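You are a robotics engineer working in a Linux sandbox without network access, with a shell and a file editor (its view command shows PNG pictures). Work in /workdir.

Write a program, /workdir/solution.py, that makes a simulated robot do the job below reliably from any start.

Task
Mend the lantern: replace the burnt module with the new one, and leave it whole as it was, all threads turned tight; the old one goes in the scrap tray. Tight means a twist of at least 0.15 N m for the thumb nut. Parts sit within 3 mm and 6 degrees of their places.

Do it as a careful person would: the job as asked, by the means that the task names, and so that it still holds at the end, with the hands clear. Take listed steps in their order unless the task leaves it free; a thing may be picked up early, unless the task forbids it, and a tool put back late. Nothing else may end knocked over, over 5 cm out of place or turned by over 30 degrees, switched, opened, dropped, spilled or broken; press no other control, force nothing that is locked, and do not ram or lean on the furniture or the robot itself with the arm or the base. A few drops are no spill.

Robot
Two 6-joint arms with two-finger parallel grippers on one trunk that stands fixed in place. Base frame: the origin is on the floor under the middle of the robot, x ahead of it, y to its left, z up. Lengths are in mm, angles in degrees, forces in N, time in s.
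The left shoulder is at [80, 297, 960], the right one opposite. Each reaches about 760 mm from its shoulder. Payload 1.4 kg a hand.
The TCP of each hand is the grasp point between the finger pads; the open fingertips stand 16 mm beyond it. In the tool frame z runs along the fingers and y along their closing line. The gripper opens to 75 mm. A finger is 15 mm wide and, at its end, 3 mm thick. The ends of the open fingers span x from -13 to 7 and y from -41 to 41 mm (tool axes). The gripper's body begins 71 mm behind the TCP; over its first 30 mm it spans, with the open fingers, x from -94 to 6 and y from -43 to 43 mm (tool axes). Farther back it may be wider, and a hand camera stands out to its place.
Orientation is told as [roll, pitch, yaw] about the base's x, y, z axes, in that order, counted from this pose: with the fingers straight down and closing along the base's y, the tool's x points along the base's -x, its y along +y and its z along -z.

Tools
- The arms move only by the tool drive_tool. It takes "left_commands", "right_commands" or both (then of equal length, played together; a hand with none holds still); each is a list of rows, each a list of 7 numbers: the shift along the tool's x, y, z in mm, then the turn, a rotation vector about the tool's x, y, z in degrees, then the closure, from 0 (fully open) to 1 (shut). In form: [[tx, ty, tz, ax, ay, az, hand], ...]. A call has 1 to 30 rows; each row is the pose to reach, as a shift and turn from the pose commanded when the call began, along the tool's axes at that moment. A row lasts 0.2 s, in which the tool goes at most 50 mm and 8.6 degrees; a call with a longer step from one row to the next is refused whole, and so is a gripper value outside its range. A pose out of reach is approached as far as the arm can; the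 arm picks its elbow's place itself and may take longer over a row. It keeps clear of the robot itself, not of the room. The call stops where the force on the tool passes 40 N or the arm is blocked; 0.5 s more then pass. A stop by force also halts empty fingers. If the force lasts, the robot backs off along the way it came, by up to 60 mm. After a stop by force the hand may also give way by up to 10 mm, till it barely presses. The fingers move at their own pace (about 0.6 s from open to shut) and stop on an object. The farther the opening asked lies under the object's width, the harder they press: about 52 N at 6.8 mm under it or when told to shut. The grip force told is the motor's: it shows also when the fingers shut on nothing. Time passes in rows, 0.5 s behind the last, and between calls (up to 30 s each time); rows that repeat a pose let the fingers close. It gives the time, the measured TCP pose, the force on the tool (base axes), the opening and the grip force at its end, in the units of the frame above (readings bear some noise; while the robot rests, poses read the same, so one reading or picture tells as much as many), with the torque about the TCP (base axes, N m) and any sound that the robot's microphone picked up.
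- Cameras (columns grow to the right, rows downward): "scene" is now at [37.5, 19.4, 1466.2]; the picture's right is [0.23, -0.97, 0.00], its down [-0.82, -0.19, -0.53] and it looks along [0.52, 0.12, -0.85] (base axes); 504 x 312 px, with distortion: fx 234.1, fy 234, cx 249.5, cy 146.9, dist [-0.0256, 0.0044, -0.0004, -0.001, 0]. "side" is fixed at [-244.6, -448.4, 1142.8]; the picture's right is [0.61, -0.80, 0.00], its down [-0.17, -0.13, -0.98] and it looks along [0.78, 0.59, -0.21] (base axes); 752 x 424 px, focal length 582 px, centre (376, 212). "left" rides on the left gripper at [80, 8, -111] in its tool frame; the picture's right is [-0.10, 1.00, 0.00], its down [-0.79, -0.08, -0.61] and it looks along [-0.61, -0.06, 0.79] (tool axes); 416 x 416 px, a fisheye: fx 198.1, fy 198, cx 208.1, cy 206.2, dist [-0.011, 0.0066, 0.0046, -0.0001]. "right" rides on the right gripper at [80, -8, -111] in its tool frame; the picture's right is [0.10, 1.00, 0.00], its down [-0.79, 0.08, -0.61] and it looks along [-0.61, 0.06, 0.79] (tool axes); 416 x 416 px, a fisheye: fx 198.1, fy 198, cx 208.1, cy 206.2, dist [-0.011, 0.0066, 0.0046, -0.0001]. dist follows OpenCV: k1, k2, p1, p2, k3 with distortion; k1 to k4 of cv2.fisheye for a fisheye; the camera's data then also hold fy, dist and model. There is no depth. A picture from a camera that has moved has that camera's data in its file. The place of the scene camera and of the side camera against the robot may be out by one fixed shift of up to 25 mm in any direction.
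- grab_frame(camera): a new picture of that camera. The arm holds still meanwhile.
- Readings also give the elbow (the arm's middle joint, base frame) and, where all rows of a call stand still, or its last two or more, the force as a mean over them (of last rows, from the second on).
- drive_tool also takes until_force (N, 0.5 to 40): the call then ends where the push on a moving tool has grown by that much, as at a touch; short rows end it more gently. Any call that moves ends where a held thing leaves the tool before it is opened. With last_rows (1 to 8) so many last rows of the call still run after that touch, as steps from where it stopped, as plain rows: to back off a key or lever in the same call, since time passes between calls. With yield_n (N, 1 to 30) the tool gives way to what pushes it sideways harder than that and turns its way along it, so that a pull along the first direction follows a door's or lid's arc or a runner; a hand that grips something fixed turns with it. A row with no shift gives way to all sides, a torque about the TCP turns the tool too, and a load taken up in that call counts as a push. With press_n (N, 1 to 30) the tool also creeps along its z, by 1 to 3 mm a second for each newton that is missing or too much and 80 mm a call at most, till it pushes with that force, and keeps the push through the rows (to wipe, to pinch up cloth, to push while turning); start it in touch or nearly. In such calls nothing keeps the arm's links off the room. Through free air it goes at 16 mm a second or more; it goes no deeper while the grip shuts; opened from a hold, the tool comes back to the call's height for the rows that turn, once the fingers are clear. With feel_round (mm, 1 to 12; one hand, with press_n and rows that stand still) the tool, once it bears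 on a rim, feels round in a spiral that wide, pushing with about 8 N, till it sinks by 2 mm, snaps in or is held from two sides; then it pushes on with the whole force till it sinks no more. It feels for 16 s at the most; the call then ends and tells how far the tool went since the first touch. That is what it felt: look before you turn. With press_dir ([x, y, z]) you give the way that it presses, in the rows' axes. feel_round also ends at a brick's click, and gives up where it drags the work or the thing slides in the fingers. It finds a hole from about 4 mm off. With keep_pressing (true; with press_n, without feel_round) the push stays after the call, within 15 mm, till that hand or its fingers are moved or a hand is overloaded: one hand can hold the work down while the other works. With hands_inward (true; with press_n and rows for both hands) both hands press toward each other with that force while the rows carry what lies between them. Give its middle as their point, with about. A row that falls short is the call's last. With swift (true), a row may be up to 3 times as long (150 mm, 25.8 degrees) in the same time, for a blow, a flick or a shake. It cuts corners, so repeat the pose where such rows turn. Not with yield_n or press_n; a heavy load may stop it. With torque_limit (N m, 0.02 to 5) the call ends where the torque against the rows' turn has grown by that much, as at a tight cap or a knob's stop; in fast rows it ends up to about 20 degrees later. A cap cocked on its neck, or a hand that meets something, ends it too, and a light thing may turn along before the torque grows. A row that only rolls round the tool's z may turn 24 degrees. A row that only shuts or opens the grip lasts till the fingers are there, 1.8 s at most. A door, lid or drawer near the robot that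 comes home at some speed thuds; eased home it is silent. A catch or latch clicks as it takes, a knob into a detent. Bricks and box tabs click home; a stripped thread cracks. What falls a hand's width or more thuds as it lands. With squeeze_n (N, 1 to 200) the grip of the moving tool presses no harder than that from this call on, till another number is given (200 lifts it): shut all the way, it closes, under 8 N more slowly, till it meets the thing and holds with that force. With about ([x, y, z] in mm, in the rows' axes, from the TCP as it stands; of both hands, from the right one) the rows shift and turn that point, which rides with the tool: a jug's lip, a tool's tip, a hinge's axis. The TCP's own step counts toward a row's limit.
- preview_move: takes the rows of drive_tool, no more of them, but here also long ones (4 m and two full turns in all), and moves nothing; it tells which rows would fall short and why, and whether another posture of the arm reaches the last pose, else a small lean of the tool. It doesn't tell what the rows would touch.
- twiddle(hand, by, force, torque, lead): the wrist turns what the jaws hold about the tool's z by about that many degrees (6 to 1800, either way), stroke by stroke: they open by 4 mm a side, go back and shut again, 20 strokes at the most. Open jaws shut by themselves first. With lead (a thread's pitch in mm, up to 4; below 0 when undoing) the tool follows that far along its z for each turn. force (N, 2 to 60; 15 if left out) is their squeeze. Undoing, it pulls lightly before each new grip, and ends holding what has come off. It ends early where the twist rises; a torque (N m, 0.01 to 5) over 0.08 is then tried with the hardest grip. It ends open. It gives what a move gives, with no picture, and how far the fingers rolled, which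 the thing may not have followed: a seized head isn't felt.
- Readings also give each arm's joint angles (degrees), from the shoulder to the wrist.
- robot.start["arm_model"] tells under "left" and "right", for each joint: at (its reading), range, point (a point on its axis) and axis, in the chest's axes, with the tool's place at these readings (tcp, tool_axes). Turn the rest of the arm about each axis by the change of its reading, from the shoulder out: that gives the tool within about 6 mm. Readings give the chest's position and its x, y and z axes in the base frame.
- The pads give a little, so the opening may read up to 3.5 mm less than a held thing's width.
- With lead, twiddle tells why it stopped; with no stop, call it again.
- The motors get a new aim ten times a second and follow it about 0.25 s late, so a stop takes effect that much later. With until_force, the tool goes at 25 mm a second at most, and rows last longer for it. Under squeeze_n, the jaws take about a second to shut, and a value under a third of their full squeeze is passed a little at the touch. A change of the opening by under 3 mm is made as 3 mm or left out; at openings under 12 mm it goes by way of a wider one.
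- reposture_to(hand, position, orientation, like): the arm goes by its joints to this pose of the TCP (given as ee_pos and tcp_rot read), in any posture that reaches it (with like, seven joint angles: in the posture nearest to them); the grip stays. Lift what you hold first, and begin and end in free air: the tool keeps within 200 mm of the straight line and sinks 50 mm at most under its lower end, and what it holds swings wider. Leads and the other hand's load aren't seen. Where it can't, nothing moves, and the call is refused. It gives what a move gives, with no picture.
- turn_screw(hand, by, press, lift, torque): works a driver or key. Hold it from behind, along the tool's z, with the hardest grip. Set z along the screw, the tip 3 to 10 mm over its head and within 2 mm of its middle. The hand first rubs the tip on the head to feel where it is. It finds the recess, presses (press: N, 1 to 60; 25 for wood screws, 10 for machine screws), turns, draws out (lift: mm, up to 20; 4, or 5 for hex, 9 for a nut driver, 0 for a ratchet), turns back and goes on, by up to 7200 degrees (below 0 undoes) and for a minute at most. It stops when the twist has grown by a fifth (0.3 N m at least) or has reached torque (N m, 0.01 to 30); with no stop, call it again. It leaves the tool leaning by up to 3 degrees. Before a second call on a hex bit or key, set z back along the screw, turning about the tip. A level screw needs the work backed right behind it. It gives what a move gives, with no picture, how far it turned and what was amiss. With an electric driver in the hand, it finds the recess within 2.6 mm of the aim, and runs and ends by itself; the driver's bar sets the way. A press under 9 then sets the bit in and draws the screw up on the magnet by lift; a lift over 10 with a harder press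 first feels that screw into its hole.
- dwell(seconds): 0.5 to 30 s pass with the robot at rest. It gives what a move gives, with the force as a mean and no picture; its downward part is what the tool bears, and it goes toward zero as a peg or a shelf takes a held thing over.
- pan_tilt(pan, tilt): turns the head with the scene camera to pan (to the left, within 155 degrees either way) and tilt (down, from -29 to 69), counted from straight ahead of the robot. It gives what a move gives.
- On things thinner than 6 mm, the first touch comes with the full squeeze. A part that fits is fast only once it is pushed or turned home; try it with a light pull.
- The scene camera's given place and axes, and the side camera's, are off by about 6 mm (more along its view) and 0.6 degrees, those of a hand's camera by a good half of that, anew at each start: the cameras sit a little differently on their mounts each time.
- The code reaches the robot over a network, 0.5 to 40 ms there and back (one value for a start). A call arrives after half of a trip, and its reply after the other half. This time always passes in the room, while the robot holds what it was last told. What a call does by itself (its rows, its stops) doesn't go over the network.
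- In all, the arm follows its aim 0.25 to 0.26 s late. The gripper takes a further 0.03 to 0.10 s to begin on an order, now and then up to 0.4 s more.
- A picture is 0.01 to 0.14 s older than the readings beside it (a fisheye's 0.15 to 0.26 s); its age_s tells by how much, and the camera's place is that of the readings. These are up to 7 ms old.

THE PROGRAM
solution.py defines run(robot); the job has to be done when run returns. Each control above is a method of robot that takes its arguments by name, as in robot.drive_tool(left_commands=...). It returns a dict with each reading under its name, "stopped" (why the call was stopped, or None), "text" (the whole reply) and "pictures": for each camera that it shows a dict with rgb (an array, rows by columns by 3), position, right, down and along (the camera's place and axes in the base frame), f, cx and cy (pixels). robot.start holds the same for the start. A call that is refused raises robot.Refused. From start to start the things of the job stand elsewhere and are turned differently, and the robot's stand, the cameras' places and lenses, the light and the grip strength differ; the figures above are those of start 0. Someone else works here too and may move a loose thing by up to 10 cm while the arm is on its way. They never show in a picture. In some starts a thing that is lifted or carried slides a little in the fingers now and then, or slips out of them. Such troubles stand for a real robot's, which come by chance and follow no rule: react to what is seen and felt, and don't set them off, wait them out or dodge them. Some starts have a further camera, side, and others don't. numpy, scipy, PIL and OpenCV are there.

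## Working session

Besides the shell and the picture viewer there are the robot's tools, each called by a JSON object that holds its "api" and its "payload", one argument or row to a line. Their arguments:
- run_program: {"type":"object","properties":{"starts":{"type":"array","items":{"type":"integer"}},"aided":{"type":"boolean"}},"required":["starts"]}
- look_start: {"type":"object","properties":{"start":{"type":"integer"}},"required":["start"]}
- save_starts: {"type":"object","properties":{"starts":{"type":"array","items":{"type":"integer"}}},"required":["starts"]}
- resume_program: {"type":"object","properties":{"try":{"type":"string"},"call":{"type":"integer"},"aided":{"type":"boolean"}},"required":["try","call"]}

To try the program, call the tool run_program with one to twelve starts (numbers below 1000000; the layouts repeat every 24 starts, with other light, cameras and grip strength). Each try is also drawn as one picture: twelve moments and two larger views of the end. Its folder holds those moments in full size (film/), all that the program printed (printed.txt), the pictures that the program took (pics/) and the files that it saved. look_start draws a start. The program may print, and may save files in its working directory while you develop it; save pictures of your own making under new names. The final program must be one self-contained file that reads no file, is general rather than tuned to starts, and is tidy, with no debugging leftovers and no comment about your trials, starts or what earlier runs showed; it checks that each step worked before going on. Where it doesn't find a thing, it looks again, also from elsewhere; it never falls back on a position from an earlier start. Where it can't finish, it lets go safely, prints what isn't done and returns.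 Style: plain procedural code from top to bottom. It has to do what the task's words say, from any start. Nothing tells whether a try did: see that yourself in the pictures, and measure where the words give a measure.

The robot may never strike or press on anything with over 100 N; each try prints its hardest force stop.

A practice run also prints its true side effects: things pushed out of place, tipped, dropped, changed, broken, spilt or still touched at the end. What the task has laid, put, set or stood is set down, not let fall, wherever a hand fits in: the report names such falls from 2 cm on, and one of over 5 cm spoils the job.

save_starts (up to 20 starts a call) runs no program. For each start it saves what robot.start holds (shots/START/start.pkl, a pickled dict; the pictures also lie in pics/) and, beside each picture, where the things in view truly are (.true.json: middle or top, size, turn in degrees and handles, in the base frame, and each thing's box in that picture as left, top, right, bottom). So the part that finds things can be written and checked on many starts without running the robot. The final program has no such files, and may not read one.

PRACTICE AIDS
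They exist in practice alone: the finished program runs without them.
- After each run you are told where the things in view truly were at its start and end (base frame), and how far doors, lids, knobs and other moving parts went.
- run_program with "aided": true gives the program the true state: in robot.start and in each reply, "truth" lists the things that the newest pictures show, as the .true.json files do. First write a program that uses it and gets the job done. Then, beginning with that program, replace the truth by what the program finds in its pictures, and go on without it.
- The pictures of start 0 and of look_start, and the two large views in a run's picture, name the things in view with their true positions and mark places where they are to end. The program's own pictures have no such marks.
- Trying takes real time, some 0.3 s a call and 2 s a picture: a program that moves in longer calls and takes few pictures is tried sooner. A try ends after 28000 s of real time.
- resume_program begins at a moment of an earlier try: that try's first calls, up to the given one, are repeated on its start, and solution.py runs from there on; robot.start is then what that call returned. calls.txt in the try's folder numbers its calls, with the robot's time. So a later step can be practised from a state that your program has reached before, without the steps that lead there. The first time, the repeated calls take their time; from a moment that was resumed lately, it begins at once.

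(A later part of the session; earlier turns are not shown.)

```bash
cd /workdir; cat src/b_arm.py src/c_cam.py
```

```text
# ---------------------------------------------------------------- the arm

def make_arm(job, side):
    model = job.robot.start["arm_model"][side]
    chest = np.array(job.reading["chest position"], float)
    axes = np.array(model["axis"], float)[JOINTS]
    raw = job.robot.start["pictures"][side]
    arm = Box(side=side, axes=axes / np.linalg.norm(axes, axis=1)[:, None],
              points=np.array(model["point"], float)[JOINTS] + chest,
              at=np.array(model["at"], float)[JOINTS], limits=np.array(model["range"], float)[JOINTS],
              home=pose(model["tcp"] + chest, squared(np.array(model["tool_axes"], float).T)),
              offset=np.zeros(6), sense=np.zeros(6), trim=np.zeros(6), closure=0.0, sag=0.0, resting=False,
              travel=np.zeros(6), load=None, watched=None, mounted=0, spread=np.diag([1.2] * 6 + [1.0] * 3) ** 2)
    arm.mount = inv(read_pose(job, arm)) @ camera_place(raw)
    arm.command = forward(arm, joints(job, arm))
    return arm


def read_pose(job, arm):
    angles = Rotation.from_euler("xyz", job.reading[arm.side + "_tcp_rot"], degrees=True)
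    return pose(job.reading[arm.side + "_ee_pos"], angles.as_matrix() @ FINGERS_DOWN)


def joints(job, arm):
    """The joint readings, refined by the finer reading of the tool's place."""
    coarse = np.array(job.reading[arm.side + "_joint angles"], float)[JOINTS]
    T, jacobian = forward(arm, coarse, True)
    miss = read_pose(job, arm)[:3, 3] - T[:3, 3]
    lever = np.radians(jacobian[:3])
    return coarse + np.linalg.solve(lever.T @ lever + 10 * np.eye(6), lever.T @ miss)


def opening(job, arm):
    return float(job.reading[arm.side + "_opening"])


def forward(arm, q, with_jacobian=False):
    T, axes, points = np.eye(4), [], []
    for axis, point, angle in zip(arm.axes, arm.points, q - arm.at):
        axes.append(T[:3, :3] @ axis)
        points.append(put(T, point))
        R = turn(axis * angle)
        T = T @ pose(point - R @ point, R)
    T = T @ arm.home
    if with_jacobian:
        return T, np.vstack([np.cross(axes, T[:3, 3] - np.array(points)).T, np.transpose(axes)])
    return T


def inverse(arm, T, seed=None):
    """Joint angles for a tool pose, or None if there are none."""
    if seed is None:
        way = outward(arm, T[:3, 3])
        seed = [way * arm.axes[0, 2], 40, 75, 65, 90, -wrap(tool_yaw(T) - way) * arm.axes[0, 2]]
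    q = np.array(seed, float)
    for _ in range(25):
        now, jacobian = forward(arm, q, True)
        miss = np.r_[T[:3, 3] - now[:3, 3], cv2.Rodrigues(T[:3, :3] @ now[:3, :3].T)[0][:, 0]]
        step = np.degrees(np.linalg.lstsq(jacobian, miss, rcond=None)[0])
        q += step * min(1, 20 / (np.abs(step).max() + 1e-9))
        if np.abs(step).max() < 0.02:
            return q
    return None


def headroom(arm, q):
    """How many degrees the joints stay inside their ranges."""
    return min((q - arm.limits[:, 0]).min(), (arm.limits[:, 1] - q).min())


def reaches(arm, T, margin=3.0):
    q = inverse(arm, T)
    return q is not None and headroom(arm, q - arm.offset) > margin


def slack(arm, q, sense):
    """What the gears' play adds to the joint readings: some links trail their motors, and the wrist tips over."""
    play = -sense * GEAR_PLAY
    play[4] = WRIST_TIPPING * (0.7 * np.tanh(q[5] / 15) + 0.3 * np.sin(np.radians(q[5])))
    return play


def true_joints(job, arm):
    q = joints(job, arm)
    return q + arm.offset + slack(arm, q, arm.sense)


def true_pose(job, arm):
    return forward(arm, true_joints(job, arm))


def send(job, arm, poses, closures, **options):
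    """Drives through commanded poses; returns False if the robot cut the move short."""
    steps, last, limit = [], arm.command, 3 if options.get("swift") else 1
    for T, closure in zip(poses, closures):
        gap = inv(last) @ T
        count = int(max(np.linalg.norm(gap[:3, 3]) / 49, np.linalg.norm(turn_of(gap[:3, :3])) / 8.5) / limit) + 1
        steps += [(between(last, T, (i + 1) / count), closure) for i in range(count)]
        last = T
    for first in range(0, len(steps), 30):
        chunk, origin = steps[first:first + 30], inv(arm.command)
        rows = [[*(origin @ T)[:3, 3].tolist(), *turn_of((origin @ T)[:3, :3]).tolist(), float(closure)]
                for T, closure in chunk]
        job.reading = job.robot.drive_tool(**{arm.side + "_commands": rows}, **options)
        arm.command, arm.closure = chunk[-1]
        trace(job, arm, rows)  #dbg
        if job.reading["stopped"] or "short by" in job.reading["text"]:
            arm.command = forward(arm, joints(job, arm))
            return False
    return True


def solve(arm, path, seed):
    """Joint angles along a path of tool poses."""
    angles = []
    for T in path:
        seed = inverse(arm, T, seed)
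        if seed is None or headroom(arm, seed - arm.offset) < -3:
            raise Trouble("a pose is out of the arm's reach")
        angles.append(seed)
    return angles


def steer(job, arm, angles, closures=None, **options):
    """Takes the true joints through these angles, leading each by what its friction holds back."""
    last = true_joints(job, arm)
    lead, sense, poses = np.zeros(6), arm.sense, []
    for q in angles:
        moves = np.abs(q - last) > 0.04
        lead, sense = np.where(moves, np.sign(q - last), lead), np.where(moves, np.sign(q - last), sense)
        arm.travel += np.abs(q - last) * moves
        last = np.where(moves, q, last)
        q = q - arm.offset - slack(arm, q, sense) + lead * JOINT_FRICTION
        poses.append(forward(arm, np.clip(q, *(arm.limits.T + [[0.3], [-0.3]]))))
    arm.sense, arm.resting = sense, False
    return send(job, arm, poses, [arm.closure] * len(angles) if closures is None else closures, **options)


def follow(job, arm, path, width=None, **options):
    closures = None if width is None else [1 - width / FULL_OPENING] * len(path)
    path = [raised(T, arm.sag * radius_of(arm, T[:3, 3]) ** 2) for T in path]
    return steer(job, arm, solve(arm, path, true_joints(job, arm)), closures, **options)


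def outward(arm, place):
    """The yaw of the tool at which the wrist's roll is in the middle of its range."""
    return bearing(np.asarray(place)[:2] - arm.points[0, :2])


def radius_of(arm, place):
    return np.linalg.norm(np.asarray(place)[..., :2] - arm.points[0, :2], axis=-1)


def round_shoulder(arm, way, radius, height):
    return put(upright(*arm.points[0, :2], 0, way), [radius, 0, height])


def roll_of(arm, T):
    return wrap(tool_yaw(T) - outward(arm, T[:3, 3]))


def line(arm, A, B, step=35.0):
    """Poses from A to B, curving round the shoulder, with the wrist rolling the way that its range allows."""
    a, b = (np.array([outward(arm, T[:3, 3]), radius_of(arm, T[:3, 3]), T[2, 3], roll_of(arm, T)]) for T in (A, B))
    first, last = (pose(axes=turn([0, 0, -tool_yaw(T)]) @ T[:3, :3]) for T in (A, B))
    angle = np.hypot((b - a)[0] + (b - a)[3], np.linalg.norm(turn_of((last @ first.T)[:3, :3])))
    count = int(max(np.linalg.norm(B[:3, 3] - A[:3, 3]) / step, angle / 7.5)) + 1
    path = []
    for share in np.arange(1, count + 1) / count:
        way, radius, height, roll = a + share * (b - a)
        path.append(upright(*round_shoulder(arm, way, radius, height), way + roll) @ between(first, last, share))
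    return path


def move(job, arm, T, width=None, step=35.0):
    return follow(job, arm, line(arm, true_pose(job, arm), T, step) + [T], width)


def lower(job, arm, T, press=0.0):
    """Comes down to a pose with every joint arriving from the same side each time, so that the tool lands alike.

    press is how far it then goes on, or tries to.
    """
    down = line(arm, true_pose(job, arm), raised(T, 9), 20)
    beyond = [raised(T, -depth) for depth in np.linspace(0, press, int(np.ceil(press / 2.5)) + 1)]
    angles = solve(arm, down + beyond, true_joints(job, arm))
    down, beyond = angles[:len(down)], angles[len(down):]
    levers = forward(arm, beyond[0], True)[1][:3]
    wind = WIND_UP * [1, 1, 1, 1, -np.sign(levers[:, 0] @ levers[:, 4]), 1]
    above = down[-1] - beyond[0]
    wind = np.sign(wind) * np.maximum(np.abs(wind), np.sign(wind) * above)
    angles = [q + wind - above for q in down] + [beyond[0] + wind * share for share in (1, 0.75, 0.5, 0.25)] + beyond
    whole = steer(job, arm, [q + arm.trim for q in angles + angles[-1:]])
    if whole and not press:
        arm.trim += 0.5 * np.clip(beyond[0] - true_joints(job, arm), -0.5, 0.5)
    return whole


def set_grip(job, arm, width, rows=1, **options):
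    return send(job, arm, [arm.command] * rows, [1 - width / FULL_OPENING] * rows, **options)


# ---------------------------------------------------------------- pictures

def camera_place(raw):
    return pose(raw["position"], squared(np.column_stack([raw["right"], raw["down"], raw["along"]])))


def develop(raw):
    """A picture with its lens, and maps that tell how far each pixel is of a colour."""
    rgb = cv2.GaussianBlur(raw["rgb"].astype(np.float32), (0, 0), 0.6)
    pic = Box(rgb=rgb, raw=raw["rgb"], focal=np.array([raw["f"], raw.get("fy", raw["f"])]), centre=np.array([raw["cx"], raw["cy"]]),
              lens=np.array(raw.get("dist", np.zeros(5))), fisheye=raw.get("model") == "fisheye",
              place=camera_place(raw))
    r, g, b = np.moveaxis(rgb, 2, 0)
    total = r + g + b + 12
    pic.green = ramp((g - r) / total, 0.04, 0.10)
    warm = ramp((r - g) / total, 0.07, 0.15) * ramp(total, 90, 130)
    pic.orange = warm * ramp((g - b) / total, 0.03, 0.08)
    pic.red = ramp((r - g) / total, 0.15, 0.25) * ramp((g - b) / total, 0.08, 0.04)
    pic.level = np.median(g[pic.green > 0.9]) if (pic.green > 0.9).any() else 130.0
    pic.dark = ramp(np.maximum(r, g) / pic.level, 0.85, 0.65) * (1 - pic.green) * (1 - warm)
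    pic.coloured = np.maximum(pic.green, warm)
    pic.grey = (1 - pic.coloured) * (1 - pic.dark)
    pic.not_grey = 1 - pic.grey
    pic.pale = ramp(rgb.min(2) / pic.level, 0.58, 1.3)
    pic.yellow = (np.minimum(r, g) - b) / total
    lines = cv2.morphologyEx(rgb.min(2) / pic.level, cv2.MORPH_TOPHAT, np.ones((7, 7), np.uint8))
    pic.glass = cv2.dilate(ramp(lines, 0.06, 0.25), np.ones((3, 3), np.uint8))
    pic.hidden = np.zeros_like(total)
    pic.not_pale, pic.not_orange, pic.not_green = 1 - pic.pale, 1 - pic.orange, 1 - pic.green
    return pic


def project(pic, points):
    """Pixels of points in the camera's frame."""
    x, y, z, k = points[..., 0], points[..., 1], points[..., 2], pic.lens
    if pic.fisheye:
        radius = np.hypot(x, y) + 1e-9
        angle = np.arctan2(radius, z)
        s = angle * angle
        scale = angle * (1 + s * (k[0] + s * (k[1] + s * (k[2] + s * k[3])))) / radius
        u, v = x * scale, y * scale
    else:
        x, y = x / np.maximum(z, 1), y / np.maximum(z, 1)
        s = np.minimum(x * x + y * y, 4)
        scale = 1 + s * (k[0] + s * (k[1] + s * k[4]))
        u = x * scale + 2 * k[2] * x * y + k[3] * (s + 2 * x * x)
        v = y * scale + k[2] * (s + 2 * y * y) + 2 * k[3] * x * y
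    return np.stack([u, v], -1) * pic.focal + pic.centre


def sample(image, pixels):
    grid = np.atleast_2d(pixels).astype(np.float32)
    grid = grid[None] if grid.ndim == 2 else grid
    values = cv2.remap(image, grid[..., 0], grid[..., 1], cv2.INTER_LINEAR, borderMode=cv2.BORDER_CONSTANT)
    return values[0] if np.ndim(pixels) < 3 else values


def paint(pic, pixels, grow=0):
    mask = np.zeros(pic.rgb.shape[:2], np.uint8)
    polygon = [np.round(np.clip(pixels, -2000, 2000) * 8).astype(np.int32)]
    cv2.fillPoly(mask, polygon, 1, shift=3)
    if grow:
        cv2.polylines(mask, polygon, True, 1, 2 * grow, shift=3)
    return mask.astype(np.float32)


def outline(pic, T, solid):
    """Points along the silhouette of a convex solid, their pixels and their outward normals."""
    points = put(T, solid)
    ahead = points.mean(0) / np.linalg.norm(points.mean(0))
    across = np.cross([0, 1, 0], ahead)
    across /= np.linalg.norm(across)
    flat = np.column_stack([points @ across, points @ np.cross(ahead, across)]) / np.maximum(points @ ahead, 1)[:, None]
    hull = cv2.convexHull((flat * 1000).astype(np.float32), returnPoints=False)[:, 0]
    hull = np.r_[hull, hull[0]]
    length = np.r_[0, np.cumsum(np.linalg.norm(np.diff(project(pic, points[hull]), axis=0), axis=1) + 1e-6)]
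    marks = np.linspace(0, length[-1], int(np.clip(length[-1] / 2.5, 24, 300)), endpoint=False)
    rim = np.column_stack([np.interp(marks, length, solid[hull, i]) for i in range(3)])
    pixels = project(pic, put(T, rim))
    return rim, pixels, normals_of(np.roll(pixels, -1, 0) - np.roll(pixels, 1, 0))


def normals_of(tangents):
    return np.column_stack([tangents[:, 1], -tangents[:, 0]]) / (np.linalg.norm(tangents, axis=1)[:, None] + 1e-9)


def find_edges(pic, pixels, normals, inside, outside, reach):
    """Along each normal, the place where the one colour gives way to the other, and its trust."""
    along = np.arange(-reach - 3, reach + 3.01, 0.5)
    grid = pixels[:, None] + along[None, :, None] * normals[:, None]
    colour, count = sample(pic.rgb, grid), len(along) - 12
    match = sample(inside, grid)[:, 1:1 + count] * sample(outside, grid)[:, 11:11 + count]
    slope = np.linalg.norm(colour[:, 8:8 + count] - colour[:, 4:4 + count], axis=2)
    best = (match * slope / (1 + (along[6:-6] / (reach + 1)) ** 2)).argmax(1)
    each = np.arange(len(pixels))
    window = colour[each[:, None], best[:, None] + np.arange(13)]
    beyond = window[:, 10:].mean(1)
    contrast = window[:, :3].mean(1) - beyond
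    share = np.einsum("ijk,ik->ij", window - beyond[:, None], contrast) / ((contrast ** 2).sum(1)[:, None] + 1e-6)
    fine = 0.5 * (share[:, 3:10].sum(1) - 3.5)
    trust = match[each, best] * ramp(np.linalg.norm(contrast, axis=1), 15, 40) * (np.abs(fine) < 1.2)
    return pixels + (along[6 + best] + fine)[:, None] * normals, trust


def find_ridges(pic, pixels, normals, reach):
    """Along each normal, the middle of a thin pale line, and its trust."""
    along = np.arange(-reach - 4, reach + 4.01, 0.5)
    shade = sample(pic.rgb.min(2) / pic.level, pixels[:, None] + along[None, :, None] * normals[:, None])
    core = (shade[:, 6:-10] + shade[:, 8:-8] + shade[:, 10:-6]) / 3
    height = core - np.maximum(shade[:, :-16], shade[:, 16:])
    best = (height / (1 + (along[8:-8] / (reach + 1)) ** 2)).argmax(1)
    each = np.arange(len(pixels))
    window = shade[each[:, None], best[:, None] + np.arange(17)]
    window = np.maximum(window - window[:, 8:9] + 0.6 * np.abs(height[each, best])[:, None], 0)[:, 2:-2]
    fine = 0.5 * (window @ np.arange(-6, 7)) / (window.sum(1) + 1e-6)
    return pixels + (along[8 + best] + fine)[:, None] * normals, ramp(height[each, best], 0.06, 0.2)


def fit_edges(pic, place_of, measure, spread, reaches):
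    """Fits the numbers x so that the model at place_of(x) lies on the picture's edges.

    measure(T, reach) gives model points, edge pixels, normals and trust; spread is the covariance of x before the fit.
    """
    x, prior = np.zeros(len(spread)), np.linalg.inv(spread)
    for reach in reaches:
        points, edges, normals, trust = measure(place_of(x), reach)

        def misses(values):
            return ((project(pic, put(place_of(values), points)) - edges) * normals).sum(1)

        slopes = np.column_stack([(misses(x + 0.01 * unit) - misses(x - 0.01 * unit)) / 0.02 for unit in np.eye(len(x))])
        for width in (reach, reach / 3, reach / 4):
            miss = misses(x)
            weight = 2 * trust / (1 + (miss / width) ** 2)
            normal = slopes.T @ (slopes * weight[:, None]) + prior
            x = x - np.linalg.solve(normal, slopes.T @ (weight * miss) + prior @ x)
    miss = misses(x)
    return Box(x=x, T=place_of(x), support=float((trust * (np.abs(miss) < 0.8)).sum()), count=len(miss),
               rms=float(np.sqrt((weight * miss ** 2).sum() / (weight.sum() + 1e-9))), spread=np.linalg.inv(normal))


def solid_edges(pic, T, faces, reach):
    """Edges of solids given as (points, colour inside, colour outside), the nearer ones last."""
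    cover, found = pic.hidden, []
    for solid, inside, outside in reversed(faces):
        rim, pixels, normals = outline(pic, T, solid)
        shown = sample(cover, pixels) < 0.5
        if inside == "glass":
            edges, trust = find_ridges(pic, pixels, normals, reach)
        else:
            edges, trust = find_edges(pic, pixels, normals, getattr(pic, inside), getattr(pic, outside), reach)
            cover = np.maximum(cover, paint(pic, pixels, 2))
        found.append((rim, edges, normals, trust * shown))
    return [np.concatenate(column) for column in zip(*found)]


def finger_edge(width):
    """Points along both fingers' outlines in the tool's frame, and the way the outline runs there."""
    counts = [10, 8, 4, 2, 2, 10, 14, 5]
    points = np.vstack([a + np.outer((np.arange(n) + 0.5) / n, b - a) for a, b, n in zip(FINGER, FINGER[1:], counts)])
    ways = np.repeat(np.diff(FINGER, axis=0), counts, 0)
    points, mirror = points + [0, width / 2, 0], np.array([1, -1, 1])
    return np.vstack([points, points * mirror]), np.vstack([ways, -ways * mirror])


def finger_mask(pic, arm, width):
    """Where the gripper hides the room in its own camera."""
    seen = inv(arm.mount)
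    mask = paint(pic, project(pic, put(seen, GRIPPER_EDGE)), 2)
    for side in (1, -1):
        rim = np.vstack([[-70, 0, -50], FINGER, [5, 30, -70], [5, 0, -75]]) + [0, width / 2, 0]
        mask = np.maximum(mask, paint(pic, project(pic, put(seen, rim * [1, side, 1])), 2))
    return mask


def look(job, arm):
    """A picture from the hand's camera, with the tool's pose as far as it is known."""
    reply = job.robot.grab_frame(camera=arm.side)
    pic = develop(reply["pictures"][arm.side])
    pic.tool, pic.width = true_pose(job, arm), opening(job, arm)
    if pic.width > 70 and arm.mounted < 85:
        fit = fit_mount(arm, pic)
        say('  MOUNT', arm.side, fit.x, fit.support, fit.rms)  #dbg
        if fit.support > max(arm.mounted, 50):
            arm.mount, arm.mounted = inv(fit.T), fit.support
    pic.place = pic.tool @ arm.mount
    pic.hidden = finger_mask(pic, arm, pic.width)
    keep(job, arm, reply, pic)  #dbg
    return pic


def fit_mount(arm, pic):
    """Finds how the camera sits on the hand from the outline of the open fingers."""
    points, ways = finger_edge(pic.width)
    nominal = arm.mount[:3, :3]
    place = np.array([80, 8 if arm.side == "left" else -8, -111.3])

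    def measure(T, reach):
        pixels = project(pic, put(T, points))
        normals = normals_of(project(pic, put(T, points + 0.01 * ways)) - pixels)
        edges, trust = find_edges(pic, pixels, normals, pic.dark, pic.coloured, reach)
        return points, edges, normals, trust

    return fit_edges(pic, lambda x: inv(pose(place + x[:3], turn(x[3:]) @ nominal)), measure,
                     np.diag([4, 4, 4, 0.3, 0.3, 0.3]) ** 2, (14, 9, 6, 4, 3, 2))
```

```bash
cd /workdir; cat src/d_see.py
```

```text
# ---------------------------------------------------------------- the things
# Each thing's frame stands at the middle of its foot.

BASE = [(prism([(7.3, 62.2, 36.25, 24.8), (43.4, 62.2, 36.25, 24.8), (46, 60.4, 34.4, 23)]), "orange", "green")]
SEAT = [(lathe([(46, 24.8), (50.4, 24.8), (52, 23.3)]), "dark", "orange")]
ROD_TIPS = [(lathe([(117.5, 2.5), (128, 2.5)], (x, 0)), "pale", "coloured") for x in RODS]
HOOD = [(prism([(8.3, 61.2, 29.25, 22.5), (11.1, 61.2, 29.25, 22.5)]), "orange", "green")]
NUT = [(lathe([(5, 12.1), (15, 12.1)]), "dark", "coloured")]
GLOBE = [(lathe([(0.5, 27.7)]), "glass", "green"), (lathe([(64, 27.7)]), "glass", "green")]
REFLECTOR = [(lathe([(8, 23.3), (16, 9)]), "pale", "not_pale")]
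MODULE = [(lathe([(0, 20), (11, 20)]), "grey", "not_grey"), (lathe([(30, 7), (40, 7)]), "grey", "not_grey")]
BURNT = [(lathe([(0, 20), (11, 20)]), "not_green", "green")]
TRAY = [(prism([(1, 59, 49, 8), (26, 60, 50, 8)]), "red", "green")]


def placed(faces, T):
    return [(put(T, solid), inside, outside) for solid, inside, outside in faces]


def make_thing(name, faces, size, enough, grip=0, across=0, wide=FULL_OPENING, seat=(0, 0), entry=0):
    """size: half length, half width, height. enough: edge points that show it. grip: the TCP's height over its foot.

    across: the opening that holds it. wide: the opening that passes it. seat: x and z of its place in the lantern.
    entry: the height in the lantern at which it meets what guides it.
    """
    return Box(name=name, faces=faces, size=size, enough=enough, grip=grip, across=across, wide=wide, entry=entry,
               seat=pose([seat[0], 0, seat[1]]), round=size[0] == size[1], pose=None, held=None, seen_by=None,
               fitted=seat[1] > 0)


def make_things(job):
    job.lantern = make_thing("lantern", [], (62, 36, 135), 45, 126, 57.3)
    job.tray = make_thing("scrap tray", TRAY, (66, 56, 26), 30)
    job.nuts = [make_thing("thumb nut", NUT, (12, 12, 15), 16, 20, 22, 44, (x, THREAD_FOOT), 128) for x in RODS]
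    job.hood = make_thing("hood", HOOD, (61, 29, 31), 50, 22, 57.3, 75, (0, 104), 121.5)
    job.globe = make_thing("globe", GLOBE, (28.5, 28.5, 64), 35, 54, 56, 75, (0, 46), 74)
    job.reflector = make_thing("reflector", REFLECTOR, (23, 23, 16), 25, 18, 45, 62, (0, 63), 92)
    job.burnt = make_thing("burnt module", BURNT, (20, 20, 40), 20, 34, 13, 36, (0, 52), 60)
    job.module = make_thing("new module", MODULE, (20, 20, 40), 22, 34, 13, 36, (0, 52), 60)
    job.module.fitted = False
    job.things = [job.lantern, job.tray, *job.nuts, job.hood, job.globe, job.reflector, job.burnt, job.module]
    dress_lantern(job)


def dress_lantern(job):
    """Sets the lantern's model to the parts that are on it."""
    faces = list(BASE)
    if job.hood.fitted:
        faces += placed(HOOD, job.hood.seat)
    elif not job.reflector.fitted:
        faces += SEAT
    for nut, tip in zip(job.nuts, ROD_TIPS):
        faces += placed(NUT, nut.seat) if nut.fitted else [tip]
    job.lantern.faces = faces


# ---------------------------------------------------------------- finding things

def search(pic, thing, around, within, count=4):
    """The poses on the bench, near a place, at which the picture best shows the thing's outline."""
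    camera, found = inv(pic.place), []
    step = 2.5 * np.linalg.norm(put(camera, [*around, BENCH])) / pic.focal[0]
    marks = np.arange(-50 + step / 2, 50 + step / 2, step)
    shifts = np.array([(x, y, 0) for x in marks for y in marks])
    tiles = np.arange(-round(within / 100), round(within / 100) + 1) * 100
    for tile in (around + np.array([x, y]) for x in tiles for y in tiles):
        if put(camera, [*tile, BENCH])[2] < 50:
            continue
        for yaw in [0] if thing.round else np.arange(0, 180, np.clip(1.5 * step, 8, 15)):
            T, score, total = upright(*tile, BENCH, yaw), np.zeros(len(shifts)), 0
            for solid, inside, outside in thing.faces:
                rim, _, normals = outline(pic, camera @ T, solid)
                few = slice(None, None, len(rim) // 30 + 1)
                pixels = project(pic, put(camera, put(T, rim[few]) + shifts[:, None]))
                depth, height = (0, 5) if inside == "glass" else (1.7, 2.2)
                match = sample(getattr(pic, inside), pixels - depth * normals[few]) * (1 - sample(pic.hidden, pixels))
                score += len(rim) * (match * sample(pic.green, pixels + height * normals[few])).mean(1)
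                total += len(rim)
            found.append((score.max() / total, pose(shifts[score.argmax()]) @ T))
    best = []
    for score, T in sorted(found, key=lambda item: -item[0]):
        if score > 0.1 and len(best) < count and all(apart(T, other) > 30 for _, other in best):
            best.append((score, T))
    return best


def apart(A, B):
    return float(np.linalg.norm(A[:2, 3] - B[:2, 3]))


def sight(job, arm, thing, pic=None, stray=0.5, reaches=(12, 7, 4, 2.5)):
    """Looks at a thing that stands on the bench, and corrects its place and the arm's joint offsets together.

    stray tells how far (mm, degrees) it may have moved since the last look.
    """
    pic = pic or look(job, arm)
    spread = arm.spread.copy()
    spread[:6, :6] += np.diag(0.04 ** 2 + 0.25 ** 2 * np.minimum(arm.travel / 15, 1))
    if arm.watched is not thing or thing.seen_by is not arm:
        spread[6:], spread[:, 6:], stray = 0, 0, max(stray, 5)
    spread[6:, 6:] += np.eye(3) * stray ** 2
    q = true_joints(job, arm)

    def place_of(x):
        return inv(forward(arm, q + x[:6]) @ arm.mount) @ thing.pose @ upright(x[6], x[7], 0, x[8])

    fit = fit_edges(pic, place_of, lambda T, reach: solid_edges(pic, T, thing.faces, reach), spread, reaches)
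    seen(job, arm, thing, pic, fit)  #dbg
    if fit.support < thing.enough:
        return False
    arm.offset, arm.spread, arm.travel, arm.watched = arm.offset + fit.x[:6], fit.spread, np.zeros(6), thing
    thing.pose, thing.seen_by = thing.pose @ upright(fit.x[6], fit.x[7], 0, 0 if thing.round else fit.x[8]), arm
    return True


def sight_held(job, arm, pic, slip=0.5, reaches=(6, 4, 2.5)):
    """Finds how the load sits between the fingers; slip is how far (mm, degrees) it may have shifted."""
    part, from_camera = arm.load, inv(arm.mount)
    fit = fit_edges(pic, lambda x: from_camera @ pose(x[:3], turn(x[3:])) @ part.held,
                    lambda T, reach: solid_edges(pic, T, part.faces, reach),
                    np.diag([slip, 0.4, slip, 0.3, slip, 0.4]) ** 2, reaches)
    seen_held(job, arm, part, pic, fit)  #dbg
    if fit.support >= part.enough / 2:
        part.held = arm.mount @ fit.T
    for solid, inside, _ in part.faces:
        if inside != "glass":
            pic.hidden = np.maximum(pic.hidden, paint(pic, outline(pic, from_camera @ part.held, solid)[1], 2))
    return fit.support >= part.enough / 2


def candidates(job, pic, thing, around, within):
    """The likely poses of a thing in a picture, best first, leaving out places where other things stand."""
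    found = [(score, T) for score, T in search(pic, thing, around, within, 8) if score > 0.22
             and all(beside(other, T[:3, 3]) > 0 for other in standing(job, [thing]))]
    say('  SEARCH', thing.name, [(round(float(score), 2), T[:2, 3].round(), round(yellowness(pic, T), 2)) for score, T in found])  #dbg
    if thing is job.module:
        found = [(score, T) for score, T in found if yellowness(pic, T) > 0.08]
    return [T for _, T in found[:3]]


def yellowness(pic, T):
    """How yellow the picture is where a new module at T would show its strips."""
    points = put(inv(pic.place) @ T, [(x, y, z) for x in (-6, 0, 6) for y in (-6, 0, 6) for z in (18, 24, 30)])
    return float(np.percentile(sample(pic.yellow * pic.not_green * pic.not_orange, project(pic, points)), 85))


def spot(job, arm, thing, stray=0.5):
    """Sights a thing, and seeks it round about if it is not where it was thought to be."""
    pic, last = look(job, arm), thing.pose
    if stray < 10 and sight(job, arm, thing, pic, stray):
        return True
    for T in candidates(job, pic, thing, last[:2, 3], 100):
        turned = 0 if thing.round else wrap(yaw_of(T) - yaw_of(last), 180)
        thing.pose, thing.seen_by = upright(*T[:3, 3], yaw_of(last) + turned), None
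        if sight(job, arm, thing, pic, 20):
            return True
    thing.pose = last
    return False


def stripe_turn(pic, T):
    """By how much the module at T is turned, up to quarter turns: its pin holes lie under the gaps between its strips."""
    offsets = np.radians(np.arange(-54, 55, 3.0))
    angles = offsets + np.radians(bearing(inv(T)[:3, 3]))
    points = np.array([np.column_stack([7 * np.cos(angles), 7 * np.sin(angles), np.full(len(angles), z)]) for z in range(16, 31, 2)])
    yellow = sample(pic.yellow, project(pic, put(T, points))).mean(0)
    waves = np.column_stack([np.cos(4 * angles), np.sin(4 * angles), np.ones(len(angles)), offsets ** 2])
    return bearing(-np.linalg.lstsq(waves, yellow, rcond=None)[0]) / 4


def plan_view(pic, image, z=BENCH):
    """A picture's map of the level z: one cell for each point of GRID."""
    points = put(inv(pic.place), np.dstack([GRID, np.full(GRID.shape[:2], z)]))
    pixels = project(pic, points)
    pixels[points[..., 2] < 0.3 * np.linalg.norm(points, axis=2)] = -10
    return sample(image, pixels)
```

```bash
cd /workdir; cat src/e_plan.py src/f_handle.py
```

```text
# ---------------------------------------------------------------- keeping clear

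def rim_points(thing):
    """Points round a thing's foot."""
    a, b, _ = thing.size
    return prism([(0, a, b, 0.8 * b)])[::3]


def hand_points(width, load=None):
    """Points on the outside of the hand and its load, in the tool's frame."""
    side = np.vstack([FINGER_HULL + [0, width / 2, 0], HAND_HULL])
    return np.vstack([side, side * [1, -1, 1]] + ([put(load.held, rim_points(load))] if load else []))


def standing(job, skip=()):
    return [thing for thing in job.things if thing.pose is not None and thing.held is None and not thing.fitted
            and not any(thing is other for other in skip)]


def beside(thing, points):
    """How far points lie outside a thing, seen from above."""
    a, b, _ = thing.size
    corner = b if thing.round else 20
    beyond = np.abs(put(inv(thing.pose), points)[..., :2]) - [a - corner, b - corner]
    return np.linalg.norm(np.maximum(beyond, 0), axis=-1) - corner


def on_map(chart, points):
    return sample(chart, ((points[..., :2] - GRID[0, 0]) / CELL)[..., ::-1])


def clearance(job, points, skip=()):
    """How near sets of points come to the things on the bench."""
    gap = np.maximum(CLUTTER_RANGE - on_map(job.clutter, points), points[..., 2] - BENCH - CLUTTER_HEIGHT)
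    for thing in standing(job, skip):
        gap = np.minimum(gap, np.maximum(beside(thing, points), points[..., 2] - BENCH - thing.size[2]))
    return gap.min(-1)


def travel(job, arm, goal, width=None):
    """Takes the hand to a pose, no higher over the things on the way than it has to be."""
    start = true_pose(job, arm)
    path = [start] + line(arm, start, goal, 16)
    hull = hand_points(max(opening(job, arm), width or 0), arm.load)
    points, own = np.array([put(T, hull) for T in path]), np.array([T[2, 3] for T in path])
    need = np.zeros(len(path))
    for thing in standing(job):
        under = (BENCH + thing.size[2] + 10 - points[..., 2]) * (beside(thing, points) < 22)
        need = np.maximum(need, (under.max(1) > 0) * (own + under.max(1)))
    need = np.max([np.r_[need[1:], 0], need, np.r_[0, need[:-1]]], 0)
    level = np.maximum(own, np.minimum(np.maximum.accumulate(need), np.maximum.accumulate(need[::-1])[::-1]))
    poses = [raised(T, lift) for T, lift in zip(path, level - own)]
    last = poses[0]
    rows = [last] * 2 if level[0] > own[0] + 2 else []
    for T, after in zip(poses[1:], poses[2:] + [None]):
        if after is None or np.linalg.norm(after[:3, 3] - last[:3, 3]) > 40 or np.linalg.norm(turn_of((inv(last) @ after)[:3, :3])) > 8.4:
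            rows.append(T)
            last = T
    rows += ([last] * 2 + line(arm, last, goal, 20) if level[-1] > own[-1] + 2 else []) + [goal]
    whole = follow(job, arm, rows, width)
    check_load(job, arm)
    if not whole:
        raise Trouble("the arm was stopped on its way")


def check_load(job, arm):
    if arm.load and abs(opening(job, arm) - arm.load.across) > 3.5:
        raise Slipped(f"the {arm.load.name} slipped out of the fingers")


def rest(job, arm):
    """Draws an arm back to its side, out of the work and out of the head's view."""
    way = 50 * np.sign(arm.points[0, 1])
    if not arm.resting:
        travel(job, arm, tool_pose(round_shoulder(arm, way, 240, 1020), way))
    arm.resting = True


def other_arm(job, arm):
    return job.arms[arm is job.arms[0]]


# ---------------------------------------------------------------- choosing grips and places

def grip_on(part, yaw=0.0, lean=0.0):
    """The tool's pose in a part's frame. A leaning tool takes the lantern's hood with its fingertips at the middle."""
    grip = tool_pose([0, 0, part.grip], yaw, lean)
    return grip if part.round else pose([0, 0, -12]) @ grip @ pose([0, 0, -12])


def within_reach(arm, T, headway):
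    return reaches(arm, T) and reaches(arm, raised(T, headway))


def shortfall(gap, wanted):
    return np.maximum(wanted - gap, 0)


def best_grip(job, arm, part, lean=0.0, step=20):
    """The grip on a standing part that keeps the hand clearest and the wrist straightest, or None."""
    grips = [grip_on(part, yaw, lean) for yaw in range(0, 360, step if part.round else 180)]
    gaps = clearance(job, np.array([put(part.pose @ grip, hand_points(part.wide)) for grip in grips]), [part])
    rolls = np.array([abs(roll_of(arm, part.pose @ grip)) for grip in grips])
    for i in np.argsort(rolls + 8 * shortfall(gaps, 25)):
        if rolls[i] < 112 and within_reach(arm, part.pose @ grips[i], 50):
            return grips[i]
    return None


def roomy_cells(job, arm, near, far, room):
    cells = GRID[::5, ::5].reshape(-1, 2)
    radius = radius_of(arm, cells)
    return cells[(radius > near) & (radius < far) & (on_map(job.room, cells) > room)]


def free_place(job, arm, part, grip, taker=None, lean=0.0):
    """A free place on the bench for a part held by this grip, which the taker reaches again at this lean."""
    taker, hand, options = taker or arm, put(grip, hand_points(part.wide)), []
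    cells = roomy_cells(job, arm, 235, 640, part.size[1] + 15)
    for roll in (0, 35, -35, 70, -70):
        places = [upright(*cell, BENCH, outward(arm, cell) + roll - tool_yaw(grip)) for cell in cells]
        rims, hands = (np.array([put(T, points) for T in places]) for points in (rim_points(part), hand))
        gap, clear, room = clearance(job, rims, [part]), clearance(job, hands, [part]), on_map(job.room, rims).min(1)
        cost = (np.linalg.norm(cells - job.lantern.pose[:2, 3], axis=1) + 0.4 * abs(roll)
                + 4 * (shortfall(gap, 55) + shortfall(clear, 30) + shortfall(room, 45))
                + shortfall(400, radius_of(arm, cells)) + shortfall(400, radius_of(taker, cells)))
        options += [(cost[i], T) for i, T in enumerate(places) if min(gap[i], clear[i], room[i]) > 12]
    for _, T in sorted(options, key=lambda option: option[0])[:300]:
        again = tool_pose(T[:3, 3] + [0, 0, part.grip], outward(taker, T[:3, 3]), lean)
        if within_reach(arm, T @ grip, 80) and within_reach(taker, again, 80):
            return T
    raise Trouble(f"there is no free place for the {part.name}")


def tray_place(job, arm, grip):
    """A place in the scrap tray that the arm reaches with this grip, or None."""
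    way, radius = outward(arm, job.tray.pose[:3, 3]), radius_of(arm, job.tray.pose[:3, 3])
    for short in (0, 12):
        T = upright(*round_shoulder(arm, way, radius - short, BENCH + TRAY_FLOOR), way - tool_yaw(grip))
        if within_reach(arm, T @ grip, 50):
            return T
    return None


def holding_grip(arm, T):
    """The grip on the nearer end of the hood, in the frame of a lantern at T."""
    end = np.sign(put(inv(T), arm.points[0])[0])
    return tool_pose([35 * end, 0, 110], 90 + 90 * end, HOLDING_LEAN)


def carrying_grip(job, start, goal):
    """The arm and the grip with which the lantern can go from one pose to another, or None."""
    for lean in (0, 10, -10, 20, -20, 30):
        for arm in (job.worker, job.helper):
            for grip in (grip_on(job.lantern, yaw, lean) for yaw in (0, 180)):
                if all(abs(roll_of(arm, T @ grip)) < 114 and within_reach(arm, T @ grip, 50) for T in (start, goal)):
                    return arm, grip
    return None


def work_place(job):
    """Shares out the arms, and finds a pose for the lantern at which one works freely and the other can hold it."""
    for arm in sorted(job.arms, key=lambda arm: -len(roomy_cells(job, arm, 240, 440, 40))):
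        job.worker, job.helper = arm, other_arm(job, arm)
        cells = roomy_cells(job, arm, 280, 390, 70)
        gaps = np.min([beside(thing, np.c_[cells, 0 * cells[:, 0]]) for thing in standing(job, [job.lantern])], 0)
        cost = (0.25 * np.linalg.norm(cells - job.lantern.pose[:2, 3], axis=1) + np.abs(radius_of(arm, cells) - 335)
                + 2 * shortfall(on_map(job.room, cells), 100) + 2 * shortfall(gaps, 135)
                + shortfall(580, radius_of(job.helper, cells)))
        for i in np.argsort(cost):
            for slant in (90, 80, 100, 72, 108) if gaps[i] > 90 else ():
                turned = wrap(outward(arm, cells[i]) + slant - yaw_of(job.lantern.pose), 180)
                T = upright(*cells[i], BENCH, yaw_of(job.lantern.pose) + turned)
                if reaches(job.helper, T @ holding_grip(job.helper, T), 35) and carrying_grip(job, job.lantern.pose, T):
                    return T
    raise Trouble("there is no place to work on the lantern")


# ---------------------------------------------------------------- surveying the bench

def overview(job, pan):
    for arm in job.arms:
        rest(job, arm)
    job.reading = job.robot.pan_tilt(pan=pan, tilt=57)
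    reply = job.robot.grab_frame(camera="scene")
    count_call()  #dbg
    pic = develop(reply["pictures"]["scene"])
    pic.place = pose(job.head_shift) @ pic.place
    keep(job, None, reply, pic)  #dbg
    return pic


def views(job):
    """Pictures of the whole bench: from the head, then from each hand."""
    for pan in (5, 35, -25):
        yield overview(job, pan)
    for arm in job.arms:
        rest(job, other_arm(job, arm))
        for way in np.array([25, -15, -55]) * np.sign(arm.points[0, 1]):
            travel(job, arm, tool_pose(round_shoulder(arm, way, 370, 960), way))
            yield look(job, arm)


def inspect(job, arm, thing):
    """Looks at a thing from close by; False if it is nowhere near the place where it was thought to be."""
    rest(job, other_arm(job, arm))
    way, radius = outward(arm, thing.pose[:3, 3]), radius_of(arm, thing.pose[:3, 3])
    for lean, short in ((0, 0), (15, 15), (30, 30), (40, 60), (40, 120), (40, 180)):
        T = tool_pose(round_shoulder(arm, way, max(radius - short, 240), BENCH + thing.size[2] + 70), way, lean)
        if reaches(arm, T):
            travel(job, arm, T, FULL_OPENING)
            return spot(job, arm, thing, 25)
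    return False


def nearer_arm(job, thing):
    return min(job.arms, key=lambda arm: radius_of(arm, thing.pose[:3, 3]))


def locate(job, thing, pictures):
    """Finds a thing anywhere on the bench, and makes sure of it by a close look; returns its pose in the picture."""
    last = thing.pose
    for pic in pictures:
        for T in candidates(job, pic, thing, np.array([500, 50]), 400):
            turned = 0 if last is None else 180 * round(wrap(yaw_of(last) - yaw_of(T)) / 180)
            thing.pose = T @ upright(0, 0, 0, turned)
            if inspect(job, nearer_arm(job, thing), thing):
                return T
        thing.pose = last
    raise Trouble(f"the {thing.name} was not found")


def chart_bench(job, pic):
    """Maps how much bare bench lies round each point, and how near it is to things that are not part of the job."""
    bare = pic.green
    for thing in standing(job):
        a, b, height = thing.size
        hull = prism([(z, a, b, 0.6 * b) for z in (0, height)])
        bare = np.maximum(bare, paint(pic, outline(pic, inv(pic.place) @ thing.pose, hull)[1], 3))
    bare = cv2.medianBlur((plan_view(pic, bare) > 0.5).astype(np.uint8), 3)
    bare[[0, -1]], bare[:, [0, -1]] = 0, 0
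    job.room = CELL * cv2.distanceTransform(bare, cv2.DIST_L2, 5)
    harmless = bare | (np.cumsum(bare, 0) == 0)
    job.clutter = shortfall(CELL * cv2.distanceTransform(harmless, cv2.DIST_L2, 5), CLUTTER_RANGE)


def survey(job):
    """Finds the lantern, the tray and the new module, and the free part of the bench."""
    for arm in job.arms:
        place = true_pose(job, arm)[:3, 3]
        way = outward(arm, place)
        move(job, arm, tool_pose(round_shoulder(arm, way, min(radius_of(arm, place), 370), max(place[2], 950)), way))
    pic = overview(job, 5)
    seen_at = locate(job, job.lantern, chain([pic], views(job)))
    if apart(job.lantern.pose, seen_at) < 50:
        job.head_shift = (job.lantern.pose - seen_at)[:3, 3]
        pic.place = pose(job.head_shift) @ pic.place
    for thing in (job.tray, job.module):
        locate(job, thing, chain([pic], views(job)))
    chart_bench(job, pic)


# ---------------------------------------------------------------- taking and setting down

def miss_of(job, arm, goal):
    return float(np.linalg.norm(true_pose(job, arm)[:2, 3] - goal[:2, 3]))


def holding(job, arm):
    return arm.load is not None and abs(opening(job, arm) - arm.load.across) < 3.5


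def close_on(job, arm, part, place):
    """Shuts the fingers on a part that stands at a place; False if they do not find it there."""
    set_grip(job, arm, part.across - SQUEEZE, 3)
    if abs(opening(job, arm) - part.across) > 3.5:
        return False
    part.held, arm.load = inv(true_pose(job, arm)) @ place, part
    part.held[1, 3] = 0
    return True


def let_go(job, arm, width):
    set_grip(job, arm, width, 3)
    if arm.load:
        arm.load.held, arm.load = None, None


def rise(job, arm, height, step=20):
    return move(job, arm, raised(true_pose(job, arm), height), step=step)


def reach_for(job, arm, guide, grip, over):
    """Lowers the open fingers round a part, steered by the sight of the guide; grip is the tool's pose in its frame."""
    for height, tolerance in ((over, 3.0), (0, 1.5)):
        for _ in range(3):
            lower(job, arm, raised(guide.pose @ grip, height))
            if not sight(job, arm, guide):
                return False
            if miss_of(job, arm, guide.pose @ grip) < tolerance:
                break
    return miss_of(job, arm, guide.pose @ grip) < 4


def watch(job, arm, stray=0.5, slip=0.2):
    """The pose of the load in the lantern's frame, from one picture of both."""
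    pic = look(job, arm)
    sight_held(job, arm, pic, slip)
    sight(job, arm, job.lantern, pic, stray)
    T = inv(job.lantern.pose) @ true_pose(job, arm) @ arm.load.held
    say('     PART in L',T[:3,3].round(2),'yaw',yaw_of(T),'tilt',T[:2,2]*57.3)
    return T


def load_at(job, arm, height, yaw, aim=(0, 0, 0)):
    """The tool's pose with the load at a height over its place in the lantern."""
    return job.lantern.pose @ upright(arm.load.seat[0, 3] + aim[0], aim[1], height, yaw + aim[2]) @ inv(arm.load.held)


def wiggle(job, arm, T, radius, twist):
    """Circles round a pose, turning to and fro."""
    phases = np.radians(np.arange(1, 17) * 45.0)
    sizes = np.minimum(np.arange(1, 17) / 6, 1)
    path = [pose(T[:3, 3] + size * radius * np.array([np.cos(phase), np.sin(phase), 0]),
                 turn([0, 0, size * twist * np.sin(2 * phase)]) @ T[:3, :3]) for phase, size in zip(phases, sizes)]
    follow(job, arm, path + [T, T])


def fit_in(job, arm, yaw, dips, offset=(0,0,0)):
    """Lowers the load into its place, correcting by sight after each miss; True once it is down."""
    part, aim = arm.load, np.zeros(3)
    home = part.seat[2, 3]
    lower(job, arm, load_at(job, arm, part.entry + 6, yaw))
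    watch(job, arm)
    for attempt in range(dips):
        jitter = np.zeros(3) if attempt < 2 else min(0.3 * attempt, 1.5) * np.array([np.cos(2.4 * attempt), np.sin(2.4 * attempt), 0])
        jitter = jitter + offset
        lower(job, arm, load_at(job, arm, part.entry + 1, yaw, aim + jitter), 5)
        T = watch(job, arm);now(job,*NAMES[part.name])
        if T[2, 3] < part.entry - 2.5:
            move(job, arm, load_at(job, arm, home - 2, yaw, aim + jitter), step=4)
            T = watch(job, arm);now(job,*NAMES[part.name])
            if T[2, 3] > home + 2:
                say('WIGGLE')
                wiggle(job, arm, load_at(job, arm, T[2, 3] - 6, yaw), 3, 2)
                T = watch(job, arm);now(job,*NAMES[part.name],'lantern base')
            if T[2, 3] < home + 2:
                return True
        aim = np.clip(aim + 0.7 * (jitter - [*(T - part.seat)[:2, 3], wrap(yaw_of(T) - yaw)]), -3, 3)
    return False
```

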